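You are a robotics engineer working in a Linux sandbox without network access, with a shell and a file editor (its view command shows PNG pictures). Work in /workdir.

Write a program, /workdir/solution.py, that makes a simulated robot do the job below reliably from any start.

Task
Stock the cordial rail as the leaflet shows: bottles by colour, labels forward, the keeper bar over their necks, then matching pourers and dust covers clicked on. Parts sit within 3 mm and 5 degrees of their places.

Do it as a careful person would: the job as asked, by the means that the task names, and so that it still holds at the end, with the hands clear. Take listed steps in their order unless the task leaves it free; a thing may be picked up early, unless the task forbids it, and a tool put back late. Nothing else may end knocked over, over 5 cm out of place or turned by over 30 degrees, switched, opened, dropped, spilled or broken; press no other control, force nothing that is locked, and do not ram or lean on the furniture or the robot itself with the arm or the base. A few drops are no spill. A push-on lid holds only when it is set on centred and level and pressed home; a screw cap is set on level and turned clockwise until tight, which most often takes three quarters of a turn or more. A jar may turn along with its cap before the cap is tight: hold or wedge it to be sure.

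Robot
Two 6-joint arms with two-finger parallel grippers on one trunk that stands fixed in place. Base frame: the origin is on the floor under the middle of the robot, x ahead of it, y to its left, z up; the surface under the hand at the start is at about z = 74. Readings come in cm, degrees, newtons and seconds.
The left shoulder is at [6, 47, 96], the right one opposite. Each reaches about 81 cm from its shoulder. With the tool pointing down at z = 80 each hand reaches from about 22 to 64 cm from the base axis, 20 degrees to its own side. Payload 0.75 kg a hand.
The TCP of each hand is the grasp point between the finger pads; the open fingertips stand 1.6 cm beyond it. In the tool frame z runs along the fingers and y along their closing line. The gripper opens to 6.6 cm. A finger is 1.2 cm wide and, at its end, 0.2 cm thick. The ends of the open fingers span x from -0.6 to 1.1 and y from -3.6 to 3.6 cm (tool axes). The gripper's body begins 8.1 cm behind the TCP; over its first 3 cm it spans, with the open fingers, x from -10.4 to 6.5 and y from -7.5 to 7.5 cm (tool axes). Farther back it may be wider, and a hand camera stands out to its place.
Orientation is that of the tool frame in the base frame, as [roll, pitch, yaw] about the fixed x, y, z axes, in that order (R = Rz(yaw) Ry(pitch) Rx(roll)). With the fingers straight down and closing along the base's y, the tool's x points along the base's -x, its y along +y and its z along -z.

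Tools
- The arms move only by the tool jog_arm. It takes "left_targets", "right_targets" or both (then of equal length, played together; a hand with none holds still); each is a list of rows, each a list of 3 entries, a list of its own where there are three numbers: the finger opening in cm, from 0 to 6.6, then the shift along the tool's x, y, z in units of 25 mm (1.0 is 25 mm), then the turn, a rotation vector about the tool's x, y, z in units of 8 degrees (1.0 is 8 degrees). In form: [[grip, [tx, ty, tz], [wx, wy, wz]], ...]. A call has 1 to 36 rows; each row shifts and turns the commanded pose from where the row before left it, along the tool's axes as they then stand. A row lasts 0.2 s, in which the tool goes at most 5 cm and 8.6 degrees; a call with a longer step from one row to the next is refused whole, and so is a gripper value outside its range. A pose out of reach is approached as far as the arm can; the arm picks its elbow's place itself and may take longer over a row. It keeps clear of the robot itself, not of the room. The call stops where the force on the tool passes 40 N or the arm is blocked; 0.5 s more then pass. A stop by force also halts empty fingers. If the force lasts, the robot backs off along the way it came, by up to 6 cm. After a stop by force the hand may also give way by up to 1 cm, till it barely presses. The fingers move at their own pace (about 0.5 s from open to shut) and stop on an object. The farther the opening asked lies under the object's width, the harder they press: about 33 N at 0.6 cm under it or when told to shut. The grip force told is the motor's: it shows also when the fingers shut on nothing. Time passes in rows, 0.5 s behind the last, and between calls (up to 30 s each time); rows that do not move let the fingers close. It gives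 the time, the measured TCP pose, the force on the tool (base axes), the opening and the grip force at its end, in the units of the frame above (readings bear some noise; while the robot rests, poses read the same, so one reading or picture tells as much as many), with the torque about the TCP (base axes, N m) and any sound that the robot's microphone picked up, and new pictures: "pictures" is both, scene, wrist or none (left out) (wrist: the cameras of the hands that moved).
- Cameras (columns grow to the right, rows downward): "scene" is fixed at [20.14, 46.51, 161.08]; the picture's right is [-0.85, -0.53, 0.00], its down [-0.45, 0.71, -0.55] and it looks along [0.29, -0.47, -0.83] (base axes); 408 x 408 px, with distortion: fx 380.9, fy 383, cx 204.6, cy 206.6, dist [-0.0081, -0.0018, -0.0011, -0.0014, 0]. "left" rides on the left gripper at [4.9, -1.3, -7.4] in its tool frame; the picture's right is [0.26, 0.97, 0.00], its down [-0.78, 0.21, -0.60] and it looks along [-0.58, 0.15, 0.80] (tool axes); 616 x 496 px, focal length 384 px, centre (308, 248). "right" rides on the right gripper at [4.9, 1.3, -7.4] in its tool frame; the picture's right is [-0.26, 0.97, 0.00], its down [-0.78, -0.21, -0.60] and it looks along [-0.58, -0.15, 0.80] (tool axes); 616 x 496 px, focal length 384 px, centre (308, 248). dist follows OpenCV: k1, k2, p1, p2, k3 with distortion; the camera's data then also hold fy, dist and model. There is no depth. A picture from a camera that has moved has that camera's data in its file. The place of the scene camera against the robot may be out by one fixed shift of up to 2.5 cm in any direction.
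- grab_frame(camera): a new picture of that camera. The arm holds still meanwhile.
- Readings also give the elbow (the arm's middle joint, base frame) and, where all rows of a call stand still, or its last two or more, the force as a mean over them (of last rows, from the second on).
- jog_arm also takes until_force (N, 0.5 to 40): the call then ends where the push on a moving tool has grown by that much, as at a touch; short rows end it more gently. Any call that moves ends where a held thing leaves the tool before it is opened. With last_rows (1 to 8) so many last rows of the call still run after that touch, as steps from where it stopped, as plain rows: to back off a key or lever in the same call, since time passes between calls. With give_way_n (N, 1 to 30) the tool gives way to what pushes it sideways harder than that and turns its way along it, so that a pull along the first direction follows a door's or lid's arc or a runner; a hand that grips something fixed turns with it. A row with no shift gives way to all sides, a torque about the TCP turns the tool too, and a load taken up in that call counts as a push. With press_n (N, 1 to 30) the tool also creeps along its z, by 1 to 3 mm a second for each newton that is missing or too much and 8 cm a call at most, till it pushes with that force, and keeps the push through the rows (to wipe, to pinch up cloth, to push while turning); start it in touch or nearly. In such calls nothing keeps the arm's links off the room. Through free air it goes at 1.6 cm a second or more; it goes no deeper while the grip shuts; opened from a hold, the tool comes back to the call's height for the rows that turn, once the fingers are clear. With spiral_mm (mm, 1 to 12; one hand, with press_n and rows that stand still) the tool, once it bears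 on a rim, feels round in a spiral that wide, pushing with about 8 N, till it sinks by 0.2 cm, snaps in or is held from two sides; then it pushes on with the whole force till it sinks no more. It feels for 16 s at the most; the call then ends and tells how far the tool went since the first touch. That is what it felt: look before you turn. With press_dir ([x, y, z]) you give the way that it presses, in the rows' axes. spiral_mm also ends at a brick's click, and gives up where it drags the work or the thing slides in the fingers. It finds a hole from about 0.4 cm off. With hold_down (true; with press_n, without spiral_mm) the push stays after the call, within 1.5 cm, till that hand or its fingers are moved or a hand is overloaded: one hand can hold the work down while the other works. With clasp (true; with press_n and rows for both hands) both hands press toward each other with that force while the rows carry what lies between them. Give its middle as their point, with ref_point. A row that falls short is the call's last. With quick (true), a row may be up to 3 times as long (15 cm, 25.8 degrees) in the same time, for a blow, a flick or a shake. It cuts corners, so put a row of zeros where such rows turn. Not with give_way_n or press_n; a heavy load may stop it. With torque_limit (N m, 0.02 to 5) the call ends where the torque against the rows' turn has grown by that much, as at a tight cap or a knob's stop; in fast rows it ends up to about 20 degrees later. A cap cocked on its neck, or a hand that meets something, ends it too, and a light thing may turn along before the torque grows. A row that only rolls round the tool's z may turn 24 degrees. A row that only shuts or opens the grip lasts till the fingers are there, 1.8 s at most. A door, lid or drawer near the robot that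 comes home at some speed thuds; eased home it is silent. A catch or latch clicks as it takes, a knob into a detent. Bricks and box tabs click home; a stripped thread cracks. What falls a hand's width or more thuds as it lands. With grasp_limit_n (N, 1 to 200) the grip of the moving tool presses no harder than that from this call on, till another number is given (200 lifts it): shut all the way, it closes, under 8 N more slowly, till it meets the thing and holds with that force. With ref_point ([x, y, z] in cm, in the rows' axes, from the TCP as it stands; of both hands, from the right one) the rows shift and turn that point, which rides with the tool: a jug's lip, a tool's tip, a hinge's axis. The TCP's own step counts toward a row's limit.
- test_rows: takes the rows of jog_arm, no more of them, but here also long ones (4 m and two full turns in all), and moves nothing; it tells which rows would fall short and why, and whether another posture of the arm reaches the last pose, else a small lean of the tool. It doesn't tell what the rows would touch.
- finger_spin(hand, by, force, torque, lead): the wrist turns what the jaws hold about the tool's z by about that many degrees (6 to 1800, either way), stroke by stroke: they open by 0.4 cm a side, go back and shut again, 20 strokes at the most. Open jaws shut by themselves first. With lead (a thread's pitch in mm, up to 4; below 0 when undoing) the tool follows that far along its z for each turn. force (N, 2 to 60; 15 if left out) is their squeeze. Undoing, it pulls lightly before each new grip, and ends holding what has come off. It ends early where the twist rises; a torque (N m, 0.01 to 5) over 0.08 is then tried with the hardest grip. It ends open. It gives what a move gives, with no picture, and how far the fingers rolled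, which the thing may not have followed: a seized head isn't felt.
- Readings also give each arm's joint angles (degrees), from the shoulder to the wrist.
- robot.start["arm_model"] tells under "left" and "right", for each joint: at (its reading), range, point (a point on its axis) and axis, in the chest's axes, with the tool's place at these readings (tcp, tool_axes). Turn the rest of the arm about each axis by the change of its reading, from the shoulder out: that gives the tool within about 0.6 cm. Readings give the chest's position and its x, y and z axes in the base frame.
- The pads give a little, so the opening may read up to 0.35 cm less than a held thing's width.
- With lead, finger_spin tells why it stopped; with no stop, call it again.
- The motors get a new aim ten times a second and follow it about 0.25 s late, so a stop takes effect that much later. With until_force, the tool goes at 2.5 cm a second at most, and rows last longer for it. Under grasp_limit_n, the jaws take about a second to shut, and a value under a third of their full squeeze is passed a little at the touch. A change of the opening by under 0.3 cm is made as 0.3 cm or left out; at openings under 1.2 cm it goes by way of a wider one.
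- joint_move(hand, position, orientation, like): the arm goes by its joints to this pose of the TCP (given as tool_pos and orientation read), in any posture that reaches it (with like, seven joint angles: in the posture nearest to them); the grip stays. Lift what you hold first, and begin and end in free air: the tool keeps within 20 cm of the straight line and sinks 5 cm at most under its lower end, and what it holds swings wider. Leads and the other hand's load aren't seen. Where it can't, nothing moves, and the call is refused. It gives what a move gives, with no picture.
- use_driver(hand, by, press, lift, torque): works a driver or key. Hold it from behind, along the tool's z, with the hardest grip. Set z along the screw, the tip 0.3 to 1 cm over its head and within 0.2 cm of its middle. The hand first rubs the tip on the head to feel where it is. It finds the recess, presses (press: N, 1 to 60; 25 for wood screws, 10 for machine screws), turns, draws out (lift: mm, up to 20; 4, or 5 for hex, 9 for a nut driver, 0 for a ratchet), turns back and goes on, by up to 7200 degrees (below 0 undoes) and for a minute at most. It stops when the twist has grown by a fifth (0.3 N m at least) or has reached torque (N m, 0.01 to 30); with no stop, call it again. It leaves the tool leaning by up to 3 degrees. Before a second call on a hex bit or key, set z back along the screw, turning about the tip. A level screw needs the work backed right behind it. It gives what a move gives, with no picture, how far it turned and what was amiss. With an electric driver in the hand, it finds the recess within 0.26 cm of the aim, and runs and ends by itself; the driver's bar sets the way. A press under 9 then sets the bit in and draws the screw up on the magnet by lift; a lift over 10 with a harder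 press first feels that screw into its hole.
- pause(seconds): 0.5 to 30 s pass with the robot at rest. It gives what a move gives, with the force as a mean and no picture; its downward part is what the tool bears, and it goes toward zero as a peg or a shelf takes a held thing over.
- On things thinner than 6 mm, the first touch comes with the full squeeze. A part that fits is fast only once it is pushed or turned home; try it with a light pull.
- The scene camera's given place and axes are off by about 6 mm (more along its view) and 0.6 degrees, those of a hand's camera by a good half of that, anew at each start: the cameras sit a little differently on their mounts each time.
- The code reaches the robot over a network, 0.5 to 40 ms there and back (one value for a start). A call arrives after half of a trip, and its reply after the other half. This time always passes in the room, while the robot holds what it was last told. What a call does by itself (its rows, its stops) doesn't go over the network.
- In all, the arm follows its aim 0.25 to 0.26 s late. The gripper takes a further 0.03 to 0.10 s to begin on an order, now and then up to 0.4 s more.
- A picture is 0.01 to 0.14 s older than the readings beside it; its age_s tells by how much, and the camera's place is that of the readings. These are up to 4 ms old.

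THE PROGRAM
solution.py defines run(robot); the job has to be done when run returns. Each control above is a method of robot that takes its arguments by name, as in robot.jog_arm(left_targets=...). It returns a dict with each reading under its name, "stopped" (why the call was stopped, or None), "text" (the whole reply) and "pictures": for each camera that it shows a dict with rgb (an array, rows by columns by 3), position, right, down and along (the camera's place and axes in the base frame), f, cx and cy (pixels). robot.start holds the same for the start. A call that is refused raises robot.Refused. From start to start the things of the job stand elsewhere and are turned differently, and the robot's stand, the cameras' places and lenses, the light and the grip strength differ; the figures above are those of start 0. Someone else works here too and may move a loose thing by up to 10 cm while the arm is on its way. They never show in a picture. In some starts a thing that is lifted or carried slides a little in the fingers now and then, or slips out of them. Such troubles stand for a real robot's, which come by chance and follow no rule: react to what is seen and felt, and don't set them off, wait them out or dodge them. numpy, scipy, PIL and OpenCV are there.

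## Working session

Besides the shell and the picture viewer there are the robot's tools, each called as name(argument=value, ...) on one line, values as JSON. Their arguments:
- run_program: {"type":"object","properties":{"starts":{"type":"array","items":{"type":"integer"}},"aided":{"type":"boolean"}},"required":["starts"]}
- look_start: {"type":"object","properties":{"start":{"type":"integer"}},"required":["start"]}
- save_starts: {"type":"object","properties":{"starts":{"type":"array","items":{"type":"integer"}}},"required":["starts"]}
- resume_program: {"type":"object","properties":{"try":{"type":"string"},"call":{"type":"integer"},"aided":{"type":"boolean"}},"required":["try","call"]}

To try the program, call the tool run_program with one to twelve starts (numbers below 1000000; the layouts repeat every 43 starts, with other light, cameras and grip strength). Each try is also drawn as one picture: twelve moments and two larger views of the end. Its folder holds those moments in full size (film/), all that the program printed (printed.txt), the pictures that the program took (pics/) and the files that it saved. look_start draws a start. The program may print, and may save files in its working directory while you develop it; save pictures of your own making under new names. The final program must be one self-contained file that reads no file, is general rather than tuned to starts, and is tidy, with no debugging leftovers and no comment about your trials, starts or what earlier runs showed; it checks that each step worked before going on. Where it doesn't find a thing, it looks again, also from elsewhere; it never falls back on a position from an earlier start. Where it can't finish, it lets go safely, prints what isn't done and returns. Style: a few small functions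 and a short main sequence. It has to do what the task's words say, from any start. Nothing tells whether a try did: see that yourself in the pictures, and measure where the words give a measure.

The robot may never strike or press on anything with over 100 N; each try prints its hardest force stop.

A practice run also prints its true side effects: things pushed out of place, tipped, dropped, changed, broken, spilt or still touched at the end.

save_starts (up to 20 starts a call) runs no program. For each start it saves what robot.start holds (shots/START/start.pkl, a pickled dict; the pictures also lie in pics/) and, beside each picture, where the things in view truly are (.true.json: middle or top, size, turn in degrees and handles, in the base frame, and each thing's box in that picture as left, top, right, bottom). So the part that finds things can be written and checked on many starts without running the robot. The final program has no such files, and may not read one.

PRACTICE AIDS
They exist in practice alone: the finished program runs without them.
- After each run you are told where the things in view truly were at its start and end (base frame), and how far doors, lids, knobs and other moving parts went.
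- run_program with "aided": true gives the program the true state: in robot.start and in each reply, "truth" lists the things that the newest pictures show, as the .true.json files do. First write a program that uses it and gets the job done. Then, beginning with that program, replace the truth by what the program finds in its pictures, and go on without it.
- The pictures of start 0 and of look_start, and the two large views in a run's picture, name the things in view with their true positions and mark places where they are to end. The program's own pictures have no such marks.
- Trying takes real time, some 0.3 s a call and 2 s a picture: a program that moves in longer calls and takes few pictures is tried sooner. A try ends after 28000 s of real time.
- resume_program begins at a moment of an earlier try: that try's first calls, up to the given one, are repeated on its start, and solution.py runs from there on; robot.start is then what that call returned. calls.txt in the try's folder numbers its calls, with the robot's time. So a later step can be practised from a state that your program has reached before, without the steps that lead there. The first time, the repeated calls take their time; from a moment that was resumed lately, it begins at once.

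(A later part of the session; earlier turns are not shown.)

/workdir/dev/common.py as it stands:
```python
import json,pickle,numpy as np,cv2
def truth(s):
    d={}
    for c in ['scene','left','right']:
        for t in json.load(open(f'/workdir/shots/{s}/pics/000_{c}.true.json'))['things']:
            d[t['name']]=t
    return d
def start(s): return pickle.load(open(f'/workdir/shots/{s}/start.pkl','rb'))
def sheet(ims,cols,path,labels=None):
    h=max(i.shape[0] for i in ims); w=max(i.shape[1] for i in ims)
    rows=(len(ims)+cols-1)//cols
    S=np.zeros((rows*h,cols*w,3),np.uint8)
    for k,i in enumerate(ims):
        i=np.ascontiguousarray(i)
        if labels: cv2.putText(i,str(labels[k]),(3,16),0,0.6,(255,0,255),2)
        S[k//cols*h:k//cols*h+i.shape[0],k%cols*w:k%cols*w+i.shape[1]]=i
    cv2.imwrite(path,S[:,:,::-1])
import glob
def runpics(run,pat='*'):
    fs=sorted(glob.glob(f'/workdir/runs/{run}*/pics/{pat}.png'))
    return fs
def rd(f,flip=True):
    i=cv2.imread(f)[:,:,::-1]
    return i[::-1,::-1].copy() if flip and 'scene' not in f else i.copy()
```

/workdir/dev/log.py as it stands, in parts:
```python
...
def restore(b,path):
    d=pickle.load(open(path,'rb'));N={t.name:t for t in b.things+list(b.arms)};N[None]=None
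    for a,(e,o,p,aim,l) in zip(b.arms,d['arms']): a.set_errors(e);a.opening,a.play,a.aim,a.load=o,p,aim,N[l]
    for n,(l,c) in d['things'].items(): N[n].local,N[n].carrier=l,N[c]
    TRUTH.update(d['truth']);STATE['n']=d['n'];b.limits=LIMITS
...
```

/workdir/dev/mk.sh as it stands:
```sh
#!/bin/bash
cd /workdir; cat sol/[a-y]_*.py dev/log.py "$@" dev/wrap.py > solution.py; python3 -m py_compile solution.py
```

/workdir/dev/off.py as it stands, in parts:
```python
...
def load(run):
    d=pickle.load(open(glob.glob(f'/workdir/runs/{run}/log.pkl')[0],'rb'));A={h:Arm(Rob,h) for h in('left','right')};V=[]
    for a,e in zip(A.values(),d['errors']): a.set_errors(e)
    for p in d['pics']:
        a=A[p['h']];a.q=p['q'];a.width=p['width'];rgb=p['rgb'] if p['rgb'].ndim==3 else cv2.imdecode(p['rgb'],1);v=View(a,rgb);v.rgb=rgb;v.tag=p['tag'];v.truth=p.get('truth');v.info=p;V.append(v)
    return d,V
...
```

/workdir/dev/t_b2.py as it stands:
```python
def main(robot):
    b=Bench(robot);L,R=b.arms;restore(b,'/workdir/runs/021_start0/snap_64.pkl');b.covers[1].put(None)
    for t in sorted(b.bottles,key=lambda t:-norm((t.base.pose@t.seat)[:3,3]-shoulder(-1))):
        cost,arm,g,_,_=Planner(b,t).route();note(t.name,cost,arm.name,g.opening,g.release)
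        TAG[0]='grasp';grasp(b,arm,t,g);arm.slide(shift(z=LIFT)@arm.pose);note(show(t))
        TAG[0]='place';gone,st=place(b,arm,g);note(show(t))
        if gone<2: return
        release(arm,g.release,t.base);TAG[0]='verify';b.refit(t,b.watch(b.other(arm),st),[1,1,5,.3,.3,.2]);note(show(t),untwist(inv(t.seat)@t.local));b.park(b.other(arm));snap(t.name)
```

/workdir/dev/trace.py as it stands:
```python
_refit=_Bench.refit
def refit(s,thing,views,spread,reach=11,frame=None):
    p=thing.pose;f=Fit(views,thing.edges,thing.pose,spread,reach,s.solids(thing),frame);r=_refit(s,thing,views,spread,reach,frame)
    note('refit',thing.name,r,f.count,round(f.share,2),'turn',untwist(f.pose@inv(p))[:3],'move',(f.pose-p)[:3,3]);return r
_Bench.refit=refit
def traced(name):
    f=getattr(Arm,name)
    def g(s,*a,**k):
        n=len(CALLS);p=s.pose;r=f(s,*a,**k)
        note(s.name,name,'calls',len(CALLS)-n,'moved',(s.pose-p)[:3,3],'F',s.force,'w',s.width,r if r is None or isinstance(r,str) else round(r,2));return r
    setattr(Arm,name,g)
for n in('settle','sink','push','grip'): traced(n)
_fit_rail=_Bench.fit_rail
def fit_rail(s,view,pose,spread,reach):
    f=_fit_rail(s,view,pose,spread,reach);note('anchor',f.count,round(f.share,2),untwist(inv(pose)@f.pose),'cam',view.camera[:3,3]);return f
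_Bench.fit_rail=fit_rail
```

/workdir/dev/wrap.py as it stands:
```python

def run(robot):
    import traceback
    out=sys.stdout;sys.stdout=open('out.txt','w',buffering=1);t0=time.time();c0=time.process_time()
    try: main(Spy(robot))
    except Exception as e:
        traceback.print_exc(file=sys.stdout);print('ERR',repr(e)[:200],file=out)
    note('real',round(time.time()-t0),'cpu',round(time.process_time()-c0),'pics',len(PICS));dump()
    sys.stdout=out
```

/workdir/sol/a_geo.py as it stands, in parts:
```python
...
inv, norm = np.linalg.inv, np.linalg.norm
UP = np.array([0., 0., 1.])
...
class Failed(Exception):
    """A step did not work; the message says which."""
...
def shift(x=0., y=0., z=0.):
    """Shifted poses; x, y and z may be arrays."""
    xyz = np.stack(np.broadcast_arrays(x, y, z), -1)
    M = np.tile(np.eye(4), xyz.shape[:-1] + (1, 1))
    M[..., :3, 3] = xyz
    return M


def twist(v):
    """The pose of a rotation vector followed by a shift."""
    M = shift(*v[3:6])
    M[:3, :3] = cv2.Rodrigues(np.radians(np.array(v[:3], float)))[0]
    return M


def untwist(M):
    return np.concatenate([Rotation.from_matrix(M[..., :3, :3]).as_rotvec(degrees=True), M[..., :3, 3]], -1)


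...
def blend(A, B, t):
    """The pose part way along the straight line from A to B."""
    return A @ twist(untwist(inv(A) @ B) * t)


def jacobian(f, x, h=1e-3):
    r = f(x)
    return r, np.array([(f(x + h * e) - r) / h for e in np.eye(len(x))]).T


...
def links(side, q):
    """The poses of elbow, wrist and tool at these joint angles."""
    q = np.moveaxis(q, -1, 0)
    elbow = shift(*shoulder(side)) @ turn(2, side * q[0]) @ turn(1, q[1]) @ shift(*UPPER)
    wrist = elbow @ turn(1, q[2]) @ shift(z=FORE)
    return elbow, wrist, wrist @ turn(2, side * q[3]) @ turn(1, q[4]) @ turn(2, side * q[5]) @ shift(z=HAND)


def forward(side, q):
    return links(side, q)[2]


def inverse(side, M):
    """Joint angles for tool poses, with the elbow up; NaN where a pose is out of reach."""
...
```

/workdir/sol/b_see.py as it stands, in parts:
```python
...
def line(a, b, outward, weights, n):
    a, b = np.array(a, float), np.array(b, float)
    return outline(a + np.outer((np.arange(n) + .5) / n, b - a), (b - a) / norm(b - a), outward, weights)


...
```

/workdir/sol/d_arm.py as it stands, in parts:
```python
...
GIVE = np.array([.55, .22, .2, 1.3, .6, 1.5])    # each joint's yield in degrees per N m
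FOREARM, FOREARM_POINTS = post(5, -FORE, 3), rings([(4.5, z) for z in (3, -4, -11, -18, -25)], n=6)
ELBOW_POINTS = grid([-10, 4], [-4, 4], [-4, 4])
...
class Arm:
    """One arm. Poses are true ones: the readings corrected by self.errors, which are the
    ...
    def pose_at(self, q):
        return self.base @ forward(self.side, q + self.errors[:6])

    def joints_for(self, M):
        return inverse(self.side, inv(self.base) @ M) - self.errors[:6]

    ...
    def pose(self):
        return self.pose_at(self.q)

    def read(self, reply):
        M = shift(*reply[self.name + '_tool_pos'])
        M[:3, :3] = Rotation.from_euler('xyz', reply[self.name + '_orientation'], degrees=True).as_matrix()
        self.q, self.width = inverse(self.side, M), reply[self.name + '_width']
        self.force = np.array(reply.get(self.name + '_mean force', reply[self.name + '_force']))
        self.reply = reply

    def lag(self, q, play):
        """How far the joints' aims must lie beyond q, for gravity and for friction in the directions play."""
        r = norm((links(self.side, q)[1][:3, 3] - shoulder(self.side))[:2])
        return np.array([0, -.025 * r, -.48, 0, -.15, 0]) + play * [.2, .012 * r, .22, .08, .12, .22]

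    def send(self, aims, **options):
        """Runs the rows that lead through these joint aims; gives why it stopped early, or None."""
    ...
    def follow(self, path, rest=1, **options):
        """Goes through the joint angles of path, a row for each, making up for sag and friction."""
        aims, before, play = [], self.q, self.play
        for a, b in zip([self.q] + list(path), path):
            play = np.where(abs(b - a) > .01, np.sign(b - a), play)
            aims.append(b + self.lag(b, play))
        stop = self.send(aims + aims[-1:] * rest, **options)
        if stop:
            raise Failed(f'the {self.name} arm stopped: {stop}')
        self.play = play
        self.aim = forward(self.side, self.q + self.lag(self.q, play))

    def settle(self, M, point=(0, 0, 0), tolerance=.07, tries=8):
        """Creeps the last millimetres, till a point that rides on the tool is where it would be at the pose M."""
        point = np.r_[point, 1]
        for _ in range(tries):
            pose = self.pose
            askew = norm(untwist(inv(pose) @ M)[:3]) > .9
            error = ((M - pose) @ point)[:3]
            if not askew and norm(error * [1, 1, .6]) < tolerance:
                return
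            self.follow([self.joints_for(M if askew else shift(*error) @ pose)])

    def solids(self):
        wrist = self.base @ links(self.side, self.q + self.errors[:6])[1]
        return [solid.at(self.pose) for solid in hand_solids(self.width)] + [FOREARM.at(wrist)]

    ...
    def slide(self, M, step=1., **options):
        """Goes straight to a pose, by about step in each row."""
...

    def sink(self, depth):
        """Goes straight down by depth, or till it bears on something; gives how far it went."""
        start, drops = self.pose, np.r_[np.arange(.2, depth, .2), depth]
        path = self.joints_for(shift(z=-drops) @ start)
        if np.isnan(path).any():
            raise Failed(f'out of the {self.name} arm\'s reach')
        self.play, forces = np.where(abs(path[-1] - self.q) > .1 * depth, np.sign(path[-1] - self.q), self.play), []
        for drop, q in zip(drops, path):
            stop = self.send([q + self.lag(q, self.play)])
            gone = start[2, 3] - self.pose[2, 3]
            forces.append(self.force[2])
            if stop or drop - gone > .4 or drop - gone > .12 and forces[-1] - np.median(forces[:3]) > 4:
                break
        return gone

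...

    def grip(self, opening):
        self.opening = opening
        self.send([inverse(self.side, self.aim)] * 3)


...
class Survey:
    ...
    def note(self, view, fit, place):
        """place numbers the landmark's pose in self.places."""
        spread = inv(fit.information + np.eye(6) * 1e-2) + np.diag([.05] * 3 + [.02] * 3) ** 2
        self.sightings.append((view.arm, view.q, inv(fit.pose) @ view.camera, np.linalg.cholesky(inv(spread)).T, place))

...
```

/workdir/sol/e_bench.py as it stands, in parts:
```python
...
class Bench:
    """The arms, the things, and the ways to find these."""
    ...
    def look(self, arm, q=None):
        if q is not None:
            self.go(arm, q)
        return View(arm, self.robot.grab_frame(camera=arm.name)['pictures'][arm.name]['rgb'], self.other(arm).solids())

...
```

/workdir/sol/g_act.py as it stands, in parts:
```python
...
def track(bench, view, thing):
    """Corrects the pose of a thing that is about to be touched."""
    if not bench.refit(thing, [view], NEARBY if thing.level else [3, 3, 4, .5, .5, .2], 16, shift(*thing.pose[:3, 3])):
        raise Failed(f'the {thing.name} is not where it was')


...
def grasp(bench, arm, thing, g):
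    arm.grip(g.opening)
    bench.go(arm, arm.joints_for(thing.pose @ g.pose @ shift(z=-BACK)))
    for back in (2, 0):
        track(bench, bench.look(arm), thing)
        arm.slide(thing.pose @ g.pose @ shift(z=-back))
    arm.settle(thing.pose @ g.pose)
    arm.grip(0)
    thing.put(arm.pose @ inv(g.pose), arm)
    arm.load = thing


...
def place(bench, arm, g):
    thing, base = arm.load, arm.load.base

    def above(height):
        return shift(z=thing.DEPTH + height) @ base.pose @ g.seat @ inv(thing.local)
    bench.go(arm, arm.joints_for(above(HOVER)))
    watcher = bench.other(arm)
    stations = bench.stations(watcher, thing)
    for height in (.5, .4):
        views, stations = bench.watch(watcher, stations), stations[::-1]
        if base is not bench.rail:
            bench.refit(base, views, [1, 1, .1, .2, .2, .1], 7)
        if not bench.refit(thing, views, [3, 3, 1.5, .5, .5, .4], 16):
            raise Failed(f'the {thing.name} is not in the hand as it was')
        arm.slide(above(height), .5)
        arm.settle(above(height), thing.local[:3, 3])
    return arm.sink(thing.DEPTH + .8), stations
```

```bash
cd /workdir; python3 - <<'E'
p='sol/d_arm.py';s=open(p).read()
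i=s.index('    def settle');j=s.index('    def solids')
s=s[:i]+'''    def line_up(self, M, way, point=(0, 0, 0), tolerance=.06, tries=6):
        """Comes to the pose M along a way, anew till a point that rides on the tool lies on its line.

        All joints then lean against their friction as they will when the tool goes on that way.
        """
        q, before = self.joints_for(np.array([M, shift(*-.8 * way) @ M]))
        if np.isnan([q, before]).any():
            raise Failed(f'out of the {self.name} arm\\'s reach')
        self.play = np.where(q > before, 1, -1)
        run, aim = q - before + self.play * RUN_UP, q + self.lag(q, self.play)
        for attempt in range(tries):
            self.drive([aim - run, aim - run, aim - run / 2, aim - run / 5, aim])
            error = ((M - self.pose) @ np.r_[point, 1])[:3]
            if norm(error - .7 * (error @ way) * way) < tolerance * (1 + attempt / 4):
                return
            aim = aim + (q - self.q) * (1 if attempt < 2 else .6)

    def drive(self, aims, **options):
        stop = self.send(aims, **options)
        if stop:
            raise Failed(f'the {self.name} arm stopped: {stop}')

'''+s[j:]
s=s.replace('''        stop = self.send(aims + aims[-1:] * rest, **options)
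        if stop:
            raise Failed(f'the {self.name} arm stopped: {stop}')
''','''        self.drive(aims + aims[-1:] * rest, **options)
''')
s=s.replace("FOREARM, FOREARM_POINTS","RUN_UP = np.array([.7, 1.6, 1.6, .7, .7, 1.])    # enough to take each joint back through its friction\nFOREARM, FOREARM_POINTS",1)
open(p,'w').write(s)
E
sed -i "s/for n in('settle'/for n in('line_up'/" dev/trace.py
cat > dev/t_l1.py <<'E'
def main(robot):
    b=Bench(robot);L,R=b.arms;restore(b,'/workdir/runs/021_start0/snap_64.pkl');L.opening=0;L.play=np.sign([1,1,-1,-1,-1,1]);L.aim=forward(-1,L.q+L.lag(L.q,L.play))
    foot=(inv(L.pose)@shift(z=-13.3)@L.pose)[:3,3];M0=L.pose
    for d in([0,0,3],[-6,6,5],[-16,4,5]):
        M=shift(*d)@M0;L.slide(M,2);note('q',L.q)
        for rep in range(2):
            for tries in (1,2,3,6)[rep*3:]:
                n=len(CALLS);L.line_up(M,-UP,foot,tries=tries);note(' err',((L.pose-M)@np.r_[foot,1])[:3]*10,'q',L.q-L.joints_for(M))
            off=inverse(-1,L.aim)-L.joints_for(M);out=[]
            for z in (np.arange(.2,1.7,.2) if rep==0 else (.6,1.2,1.8)):
                P=shift(z=-z)@M;L.send([L.joints_for(P)+off]);out.append(((L.pose-P)@np.r_[foot,1])[:3]*10)
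            note('descent',np.array(out).round(1).tolist(),L.force)
E
dev/mk.sh dev/trace.py dev/t_l1.py
```

```text
(no output)
```

resume_program(try="024_start0", call=73)

```text
start 0: the program ran to its end; ended at 278 s after 72 calls; force stops 0; side effects: cr blueberry is still touched; cr blueberry does not stay where it was left; picture: runs/025_start0/film.png
truly, at the start (base frame, cm): cordial rail middle [46.6, 8.4, 81.1], turned 27.0 degrees; keeper bar middle [44.9, -12.8, 76.2], turned -5.0 degrees; apple cordial bottle middle [41.6, 39.7, 81.8], turned -82.0 degrees; cherry cordial bottle middle [51.7, 32.7, 81.8], turned -82.0 degrees; lemon cordial bottle middle [50.5, 41.0, 81.8], turned -82.0 degrees; blueberry cordial bottle middle [42.8, 31.4, 81.8], turned -82.0 degrees; green pourer middle [47.3, -19.5, 78.3], turned -95.0 degrees; green dust cover middle [38.5, -23.8, 75.5], turned 140.0 degrees; red pourer middle [35.3, -18.4, 78.3], turned -95.0 degrees; red dust cover middle [65.9, -24.7, 74.7], turned 26.0 degrees; yellow pourer middle [53.2, -20.1, 78.3], turned -95.0 degrees; yellow dust cover middle [43.6, -25.0, 75.5], turned -2.0 degrees; blue pourer middle [41.3, -19.0, 78.3], turned -95.0 degrees; blue dust cover middle [46.7, -25.7, 76.9], turned -95.0 degrees; pourer board middle [44.3, -19.2, 75.4], turned -95.0 degrees; bottle board middle [46.6, 36.2, 74.6], turned -82.0 degrees
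truly, at the end (base frame, cm): cordial rail middle [46.6, 8.4, 81.1], turned 27.0 degrees; keeper bar middle [44.9, -12.8, 76.2], turned -5.0 degrees; apple cordial bottle middle [41.6, 39.7, 81.8], turned -82.0 degrees; cherry cordial bottle middle [51.7, 32.7, 81.8], turned -82.0 degrees; lemon cordial bottle middle [50.5, 41.0, 81.8], turned -82.0 degrees; blueberry cordial bottle middle [38.7, 16.9, 88.9], turned 28.0 degrees; green pourer middle [47.3, -19.5, 78.3], turned -95.0 degrees; green dust cover middle [38.5, -23.8, 75.5], turned 140.0 degrees; red pourer middle [35.3, -18.4, 78.3], turned -95.0 degrees; red dust cover middle [65.9, -24.7, 74.7], turned 26.0 degrees; yellow pourer middle [53.2, -20.1, 78.3], turned -95.0 degrees; yellow dust cover middle [43.6, -25.0, 75.5], turned -2.0 degrees; blue pourer middle [41.3, -19.0, 78.3], turned -95.0 degrees; blue dust cover middle [46.7, -25.7, 76.9], turned -95.0 degrees; bottle board middle [46.6, 36.2, 74.6], turned -82.0 degrees; sugar tin middle [53.5, -51.0, 74.9], turned -90.0 degrees
```

```bash
cd /workdir; cut -c1-230 runs/025_start0/out.txt | head -120; head -3 runs/024_start0/calls.txt; tail -1 runs/024_start0/calls.txt
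```

```text
[65] q [36.06 39.53 54.05 -3.97 68.74 13.78]
[66] left line_up calls 1 moved [ 0.35 -0.01  1.86] F [-0.4  0.8 -1.1] w 2.05 None
[66]  err [ 5.44 -2.17 10.49] q [-0.1  -0.56 -0.71 -0.06 -0.05 -0.13]
[68] left line_up calls 2 moved [-0.27  0.1  -1.18] F [ 1.3 -0.8 -1.4] w 2.05 None
[68]  err [-0.15  0.32 -1.3 ] q [-0.09  0.05  0.14  0.14 -0.12 -0.09]
[71] left line_up calls 3 moved [ 0.03 -0.05 -0.01] F [-4.6  3.8 -3.8] w 2.05 None
[71]  err [ 0.93 -0.05 -1.41] q [ 0.07 -0.    0.31 -0.3  -0.45  0.51]
[76] left line_up calls 5 moved [-0.01  0.03  0.12] F [ 3.3 -0.7 -0.6] w 2.05 None
[76]  err [ 0.72  0.54 -0.21] q [ 0.03 -0.01  0.07 -0.22 -0.12  0.05]
[84] descent [[0.7, 0.2, -0.2], [0.3, -0.3, 0.1], [1.0, -0.8, 1.8], [1.2, -1.0, 2.5], [0.7, -0.7, 1.7], [1.0, -1.0, 2.4], [1.2, -1.2, 2.7], [0.8, -1.1, 2.0]] [ 3.  -2.1 -0.8]
[86] left line_up calls 2 moved [-0.03  0.14  1.43] F [ 0.  -0.2 -0.9] w 2.05 None
[86]  err [-0.74 -0.09  0.31] q [-0.06 -0.07  0.04  0.21  0.08 -0.01]
[89] descent [[-0.4, -0.2, 1.0], [-0.9, -0.2, 0.6], [-0.8, -0.8, 1.1]] [ 1.  -0.6  0.2]
[90] q [34.46 19.47 81.64 -3.29 59.51 12.47]
[91] left line_up calls 1 moved [-0.01  0.7   0.24] F [ 1.8  0.4 -1.7] w 2.05 None
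[91]  err [2.53 2.66 6.62] q [-0.33 -0.88  0.22 -0.11 -0.06 -0.15]
[93] left line_up calls 2 moved [-0.17 -0.38 -0.53] F [ 0.4 -0.1 -0.3] w 2.05 None
[93]  err [-0.47 -0.59  1.27] q [ 0.11 -0.19  0.08 -0.03 -0.01 -0.03]
[95] left line_up calls 2 moved [ 0.04  0.07 -0.08] F [1.4 0.2 0. ] w 2.05 None
[95]  err [0.08 0.51 0.46] q [ 0.13 -0.14  0.15 -0.39 -0.07  0.46]
[100] left line_up calls 5 moved [ 0.05  0.03 -0.14] F [-0.4  0.6 -1.7] w 2.05 None
[100]  err [ 0.1   0.8  -0.94] q [-0.04  0.06  0.07 -0.06 -0.05 -0.14]
[108] descent [[0.4, 0.4, -0.0], [0.1, 0.6, -0.4], [0.2, 0.1, 0.2], [0.0, 0.5, -0.1], [0.2, 0.1, -0.6], [-0.6, 0.6, -1.2], [0.0, 0.1, -1.0], [-0.4, 0.4, -1.0]] [ 1.4 -0.3 -0.3]
[110] left line_up calls 2 moved [0.01 0.01 1.7 ] F [ 0.3 -0.3 -0.9] w 2.05 None
[110]  err [ 0.41  0.42 -0.03] q [ 0.04 -0.08  0.16 -0.2  -0.17  0.19]
[113] descent [[0.1, 0.4, -0.1], [-0.7, 0.8, -0.2], [-0.2, 0.3, -0.2]] [ 0.6 -0.3 -1.4]
[114] q [45.11  7.27 99.53 -8.24 55.36 25.67]
[115] left line_up calls 1 moved [ 0.   -0.01  0.29] F [ 1.1  0.  -0.4] w 2.05 None
[115]  err [1.3  0.28 4.55] q [-0.08 -0.74  0.24 -0.04 -0.19 -0.51]
[117] left line_up calls 2 moved [-0.07  0.   -0.55] F [ 0.5  1.2 -2.4] w 2.05 None
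[117]  err [-0.74  1.34 -1.  ] q [ 0.03 -0.11  0.34 -0.16 -0.12  0.13]
[119] left line_up calls 2 moved [ 0.07 -0.12  0.09] F [ 0.5 -0.7 -0.2] w 2.05 None
[119]  err [-0.13 -0.07 -0.1 ] q [ 0.05  0.06 -0.07 -0.07  0.09  0.16]
[123] left line_up calls 4 moved [ 0.01 -0.03  0.03] F [ 1.3 -0.3 -0.2] w 2.05 None
[123]  err [-0.3  -0.48  0.2 ] q [-0.03  0.11 -0.22  0.2   0.2  -0.26]
[131] descent [[-0.4, -0.1, -0.2], [-0.7, 0.1, 0.2], [-0.2, -0.4, -0.5], [-0.4, -0.3, 0.3], [-0.1, -0.5, 0.0], [-0.6, -0.1, 0.2], [-1.0, -0.2, -0.3], [-0.4, -0.5, 0.4]] [ 1.1  0.1 -0.1]
[133] left line_up calls 2 moved [-0.02  0.04  1.57] F [ 1.4 -0.1  0. ] w 2.05 None
[133]  err [-0.47 -0.36  0.12] q [-0.07 -0.05  0.03  0.27 -0.03 -0.33]
[136] descent [[-0.8, 0.1, 0.2], [-0.8, 0.1, 0.5], [-0.5, -0.2, 0.4]] [ 0.9 -0.1 -0.4]
[136] real 123 cpu 0 pics 0
1 2.6 s jog_arm
2 7.2 s jog_arm
3 7.3 s grab_frame
92 216.3 s jog_arm
```

```bash
cd /workdir; python3 - <<'E'
p='sol/d_arm.py';s=open(p).read()
s=s.replace('''        run, aim = q - before + self.play * RUN_UP, q + self.lag(q, self.play)
        for attempt in range(tries):
            self.drive([aim - run, aim - run, aim - run / 2, aim - run / 5, aim])
            error = ((M - self.pose) @ np.r_[point, 1])[:3]
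            if norm(error - .7 * (error @ way) * way) < tolerance * (1 + attempt / 4):
                return
            aim = aim + (q - self.q) * (1 if attempt < 2 else .6)
''','''        self.goal, self.lead, run = M, self.lag(q, self.play), q - before + self.play * RUN_UP
        for attempt in range(tries):
            self.drive(q + self.lead - np.outer([1, 1, .5, .2, 0], run))
            error = ((M - self.pose) @ np.r_[point, 1])[:3]
            if norm(error - .7 * (error @ way) * way) < tolerance * (1 + attempt / 4):
                return
            self.lead += (q - self.q) * (1 if attempt < 2 else .6)

    def advance(self, M, **options):
        """Goes on to a pose from where the tool has lined up."""
        n = int(norm((M - self.goal)[:3, 3]) / .6) + 1
        path = self.joints_for(np.array([blend(self.goal, M, (i + 1) / n) for i in range(n)]))
        if np.isnan(path).any():
            raise Failed(f'out of the {self.name} arm\\'s reach')
        self.goal = M
        self.drive(path + self.lead, **options)
''')
i=s.index('    def sink');j=s.index('    def grip')
s=s[:i]+'''    def sink(self, depth):
        """Goes on straight down by depth, or till it bears on something; gives how far it went."""
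        start, free = self.goal, self.force[2]
        while self.force[2] - free < 4.5 and start[2, 3] - self.goal[2, 3] < depth:
            self.advance(shift(z=-.2 if start[2, 3] - self.goal[2, 3] < 1 else -.3) @ self.goal)
        return start[2, 3] - self.pose[2, 3]

    def push(self, force, point):
        """Pushes straight down with a point that rides on the tool, from where the arm now is."""
        J = jacobian(lambda q: self.pose_at(q)[2:3] @ np.r_[point, 1], self.q)[1][0]
        return self.send([self.q + self.lead - GIVE * np.degrees(J) / 100 * force] * 2)

'''+s[j:]
open(p,'w').write(s)
p='sol/g_act.py';s=open(p).read()
s=s.replace('''    for back in (2, 0):
        track(bench, bench.look(arm), thing)
        arm.slide(thing.pose @ g.pose @ shift(z=-back))
    arm.settle(thing.pose @ g.pose)
''','''    for back in (3, 2.4):
        track(bench, bench.look(arm), thing)
        tool = thing.pose @ g.pose
        arm.line_up(tool @ shift(z=-back), tool[:3, 2], tolerance=.08, tries=2 if back == 3 else 5)
    arm.advance(tool)
''')
s=s.replace('''        arm.slide(above(height), .5)
        arm.settle(above(height), thing.local[:3, 3])
    return arm.sink(thing.DEPTH + .8), stations''','''        arm.line_up(above(height), -UP, thing.local[:3, 3], tries=2 if height > .5 else 6)
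    return arm.sink(thing.DEPTH + 1.2), stations''').replace("for height in (.5, .4)","for height in (1, .4)")
open(p,'w').write(s)
E
dev/mk.sh dev/trace.py dev/t_b2.py
```

```text
(no output)
```

resume_program(try="021_start0", call=64, aided=true)

```text
start 0: the program ran to its end; ended at 260 s after 57 calls; force stops 0; side effects: cr lemon is still touched; picture: runs/026_start0/film.png
truly, at the start (base frame, cm): cordial rail middle [46.6, 8.4, 81.1], turned 27.0 degrees; keeper bar middle [44.9, -12.8, 76.2], turned -5.0 degrees; apple cordial bottle middle [41.6, 39.7, 81.8], turned -82.0 degrees; cherry cordial bottle middle [51.7, 32.7, 81.8], turned -82.0 degrees; lemon cordial bottle middle [50.5, 41.0, 81.8], turned -82.0 degrees; blueberry cordial bottle middle [42.8, 31.4, 81.8], turned -82.0 degrees; green pourer middle [47.3, -19.5, 78.3], turned -95.0 degrees; green dust cover middle [38.5, -23.8, 75.5], turned 140.0 degrees; red pourer middle [35.3, -18.4, 78.3], turned -95.0 degrees; red dust cover middle [65.9, -24.7, 74.7], turned 26.0 degrees; yellow pourer middle [53.2, -20.1, 78.3], turned -95.0 degrees; yellow dust cover middle [43.6, -25.0, 75.5], turned -2.0 degrees; blue pourer middle [41.3, -19.0, 78.3], turned -95.0 degrees; blue dust cover middle [46.7, -25.7, 76.9], turned -95.0 degrees; pourer board middle [44.3, -19.2, 75.4], turned -95.0 degrees; bottle board middle [46.6, 36.2, 74.6], turned -82.0 degrees
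truly, at the end (base frame, cm): cordial rail middle [46.6, 8.4, 81.1], turned 27.0 degrees; keeper bar middle [44.9, -12.8, 76.2], turned -5.0 degrees; apple cordial bottle middle [41.6, 39.7, 81.8], turned -82.0 degrees; cherry cordial bottle middle [51.7, 32.7, 81.8], turned -82.0 degrees; lemon cordial bottle middle [49.9, 41.0, 84.5], turned -81.0 degrees; blueberry cordial bottle middle [54.9, 12.5, 81.8], turned 28.0 degrees; green pourer middle [47.3, -19.5, 78.3], turned -95.0 degrees; green dust cover middle [38.5, -23.8, 75.5], turned 140.0 degrees; red pourer middle [35.3, -18.4, 78.3], turned -95.0 degrees; red dust cover middle [65.9, -24.7, 74.7], turned 26.0 degrees; yellow pourer middle [53.2, -20.1, 78.3], turned -95.0 degrees; yellow dust cover middle [43.6, -25.0, 75.5], turned -2.0 degrees; blue pourer middle [41.3, -19.0, 78.3], turned -95.0 degrees; blue dust cover middle [46.7, -25.7, 76.9], turned -95.0 degrees; bottle board middle [46.6, 36.2, 74.6], turned -82.0 degrees; sugar tin middle [53.5, -51.0, 74.9], turned -90.0 degrees
ERR Failed('the left arm has no free way')
```

```bash
cd /workdir; cut -c1-150 runs/026_start0/out.txt | grep -v "grip calls" | head -120
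```

```text
[64] blue bottle 0.6379925755690149 left 3.6 3.6
[67] refit blue bottle True 89 0.98 turn [ 0.15 -0.01  0.  ] move [-0.03  0.05 -0.02]
[69] left line_up calls 2 moved [-0.67 -0.73 -2.22] F [ 1.4 -0.2  2.4] w 3.61 None
[70] refit blue bottle True 90 1.0 turn [-0.06 -0.01 -0.  ] move [ 0.   -0.03 -0.02]
[73] left line_up calls 3 moved [-0.16 -0.2  -0.61] F [1.2 0.  3.2] w 3.61 None
[76] blue bottle [42.81 31.25 84.76] yaw -82.3 tilt 0.7 truth ([42.5, 31.4, 84.7], -83.0, 1)
[81] anchor 143 0.83 [-0.01  0.09  0.09 -0.11 -0.03  0.07] cam [56.26 -9.5  91.59]
[81] anchor 63 0.88 [-0.02  0.06  0.12 -0.1   0.08  0.09] cam [40.29  0.08 90.  ]
[81] refit blue bottle True 171 0.7 turn [ 0.2   0.11 -1.85] move [ 0.07 -0.18  0.01]
[83] left line_up calls 2 moved [-0.16  0.09 -0.38] F [ 2.  -0.9 -0.1] w 2.05 None
[87] anchor 59 0.79 [ 0.03  0.12  0.1  -0.09  0.11  0.08] cam [40.3   0.07 90.45]
[87] anchor 131 0.84 [-0.09  0.19  0.3  -0.08 -0.06  0.05] cam [56.01 -9.36 91.67]
[87] refit blue bottle True 169 0.7 turn [ 0.22  0.06 -0.27] move [-0.17  0.14 -0.11]
[91] left line_up calls 4 moved [ 0.14 -0.05 -0.82] F [ 2.2 -0.9 -1. ] w 2.05 None
[103] left sink calls 12 moved [ 0.04 -0.27 -2.6 ] F [ 3.4 -2.6  5.1] w 2.05 2.62
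[103] blue bottle [55.26 12.24 81.78] yaw 27.0 tilt 0.6 truth ([55.0, 12.6, 81.8], 28.0, 1)
[109] anchor 228 0.74 [-0.14 -0.18 -0.26 -0.12 -0.07  0.09] cam [56.23 -9.33 91.54]
[109] anchor 95 0.76 [-0.56 -0.16  0.03  0.01  0.14 -0.04] cam [40.29  0.07 89.98]
[109] refit blue bottle True 184 0.69 turn [0.44 0.58 0.38] move [-0.1   0.05  0.03]
[109] blue bottle [55.23 12.24 81.8 ] yaw 27.4 tilt 0.3 truth ([54.9, 12.5, 81.8], 28.0, 0) [ 0.1   0.26  0.19 -0.06 -0.22 -0.1 ]
[110] SNAP blue bottle
[110] yellow bottle 0.48353063844815936 left 3.6 3.6
[113] refit yellow bottle True 70 1.0 turn [-0.17 -0.13 -0.01] move [ 0.03 -0.09  0.08]
[115] left line_up calls 2 moved [-0.41 -0.46 -1.89] F [1.  0.4 2. ] w 3.57 None
[116] refit yellow bottle True 70 1.0 turn [-0.27 -0.08 -0.01] move [ 0.01 -0.03 -0.01]
[118] left line_up calls 2 moved [-0.08 -0.1  -0.64] F [1.9 0.3 3. ] w 3.57 None
[121] yellow bottle [50.21 40.76 84.65] yaw -82.0 tilt 1.4 truth ([49.9, 41.0, 84.5], -81.0, 0)
Traceback (most recent call last):
  File "solution.py", line 1438, in run
    try: main(Spy(robot))
         ~~~~^^^^^^^^^^^^
  File "solution.py", line 1431, in main
    TAG[0]='place';gone,st=place(b,arm,g);note(show(t))
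                           ~~~~~^^^^^^^^^
  File "solution.py", line 1352, in place
    bench.go(arm, arm.joints_for(above(HOVER)))
    ~~~~~~~~^^^^^^^^^^^^^^^^^^^^^^^^^^^^^^^^^^^
  File "solution.py", line 1009, in go
    arm.travel(q, self.obstacles(arm))
    ~~~~~~~~~~^^^^^^^^^^^^^^^^^^^^^^^^
  File "solution.py", line 884, in travel
    raise Failed(f'the {self.name} arm has no free way')
<run_path>.Failed: the left arm has no free way
[121] real 113 cpu 3 pics 10
```

```bash
cd /workdir/dev; cat > /tmp/fr.py <<'E'
exec(open('off.py').read())
def grav(side,q):
    # torques of a unit mass at elbow, wrist, and 10 cm beyond the wrist
    def f(q):
        e,w,t=links(side,q);return np.array([e[2,3],w[2,3],(w[2,3]+t[2,3])/2,t[2,3]])
    return jacobian(f,q)[1]*180/np.pi/100
for run in('019_start13','019_start33','021_start0','021_start24'):
    d=pickle.load(open(f'../runs/{run}/log.pkl','rb'));R=[]
    for h in('left','right'):
        a=Arm(Rob,h);st=start(int(run[9:]));a.read(st);M=forward(a.side,a.q)
        for n,k,r in d['calls']:
            if h+'_targets' not in k: continue
            Q=[]
            for g,t,w in k[h+'_targets']: M=M@twist(np.r_[np.array(w)*8,np.array(t)*2.5]);Q.append(inverse(a.side,M))
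            a.read(r);q=a.q
            if len(Q)<7: continue
            T0=forward(a.side,q);J=jacobian(lambda q:np.r_[forward(a.side,q)[:3,3]/100*180/np.pi,untwist(forward(a.side,q)@inv(T0))[:3]],q)[1]
            mv=Q[-1]-Q[-4];R.append((h,np.where(abs(mv)>1.5,np.sign(mv),0),-J.T@np.r_[a.force,r[h+'_torque']],grav(a.side,q),Q[-1]-q))
    print(run,len(R))
    P=np.array([r[1] for r in R]);T=np.array([r[2] for r in R]);G=np.array([r[3] for r in R]);D=np.array([r[4] for r in R])
    for j in range(6):
        m=P[:,j]!=0;g=G[m,2,j];p=P[m,j]
        X=np.c_[p,p*abs(g),g,1+0*g] if j in(1,2,3,4) else np.c_[p,1+0*g]
        c=np.linalg.lstsq(X,T[m,j],rcond=None)[0];c2=np.linalg.lstsq(X,D[m,j],rcond=None)[0]
        print('  q',j+1,m.sum(),'tau',c,np.std(X@c-T[m,j]).round(2),' lead',c2,np.std(X@c2-D[m,j]).round(2),'g',g.min().round(2),g.max().round(2))
E
python3 /tmp/fr.py
```

```text
019_start13 29
  q 1 20 tau [0.14 0.04] 0.45  lead [0.24 0.15] 0.19 g 0.0 0.0
  q 2 23 tau [-0.27  0.4   1.27  0.21] 0.72  lead [ 0.8  -0.64  3.57  1.33] 0.27 g -0.61 -0.18
  q 3 25 tau [ 0.74  3.1  -0.56 -0.37] 0.92  lead [ 0.59 -1.12  5.28  1.53] 0.68 g -0.36 -0.26
  q 4 20 tau [ 0.02 -0.76 -1.6  -0.02] 0.13  lead [-0.17 -2.58  0.03 -0.54] 0.47 g -0.04 0.08
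  q 5 21 tau [-1.68 23.31  6.28  0.15] 0.88  lead [ 0.36 -5.67 -0.42 -0.19] 0.36 g -0.06 0.03
  q 6 28 tau [0.07 0.  ] 0.03  lead [0.36 0.2 ] 0.56 g 0.0 0.0
019_start33 41
  q 1 26 tau [0.26 0.1 ] 0.63  lead [0.12 0.29] 0.37 g 0.0 0.0
  q 2 33 tau [ 0.39 -1.16  2.61  0.78] 0.41  lead [0.25 0.68 2.75 0.8 ] 0.33 g -0.56 -0.14
  q 3 32 tau [1.95 0.33 8.15 2.21] 0.52  lead [ 0.85 -1.3  11.41  3.46] 0.53 g -0.36 -0.25
  q 4 30 tau [-0.16 -0.01  4.14 -0.15] 0.2  lead [-0.23  5.35 -0.76 -0.72] 0.65 g -0.07 0.08
  q 5 33 tau [-1.52 13.29  1.71 -0.25] 0.52  lead [ 0.15  0.07 -4.26 -0.15] 0.33 g -0.06 0.04
  q 6 35 tau [0.07 0.01] 0.04  lead [0.5  0.54] 0.59 g 0.0 0.0
021_start0 34
  q 1 23 tau [0.12 0.24] 0.66  lead [0.03 0.24] 0.25 g 0.0 0.0
  q 2 21 tau [ 0.86 -2.04  4.39  1.38] 0.35  lead [0.28 0.56 2.3  0.83] 0.22 g -0.55 -0.19
  q 3 22 tau [ 1.35  2.66 -1.25 -0.95] 0.41  lead [-0.92  3.84  5.42  1.56] 0.29 g -0.35 -0.25
  q 4 28 tau [ 0.2  -7.23  1.76  0.01] 0.16  lead [ -0.29  15.12 -12.22  -0.55] 0.59 g -0.05 0.07
  q 5 21 tau [-1.43 16.07 -8.07 -0.5 ] 0.86  lead [ 0.02  5.4   0.18 -0.11] 0.24 g -0.06 0.06
  q 6 30 tau [0.08 0.01] 0.04  lead [0.44 0.4 ] 0.72 g 0.0 0.0
021_start24 33
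  q 1 21 tau [0.31 0.03] 0.62  lead [0.02 0.25] 0.25 g 0.0 0.0
  q 2 22 tau [ 1.43 -3.18  5.62  2.18] 0.48  lead [0.42 0.27 3.17 1.15] 0.21 g -0.56 -0.15
  q 3 24 tau [1.69 1.24 3.61 0.66] 0.44  lead [ 0.3  -0.39 -1.26 -0.54] 0.48 g -0.38 -0.26
  q 4 22 tau [-0.11  1.12  4.91 -0.08] 0.21  lead [-0.57  8.13  3.29 -0.95] 0.71 g -0.07 0.07
  q 5 24 tau [-1.28 10.57 -7.27 -0.31] 0.77  lead [ 0.15  1.54  1.65 -0.15] 0.3 g -0.07 0.03
  q 6 30 tau [0.07 0.01] 0.04  lead [0.39 0.45] 0.74 g 0.0 0.0
```

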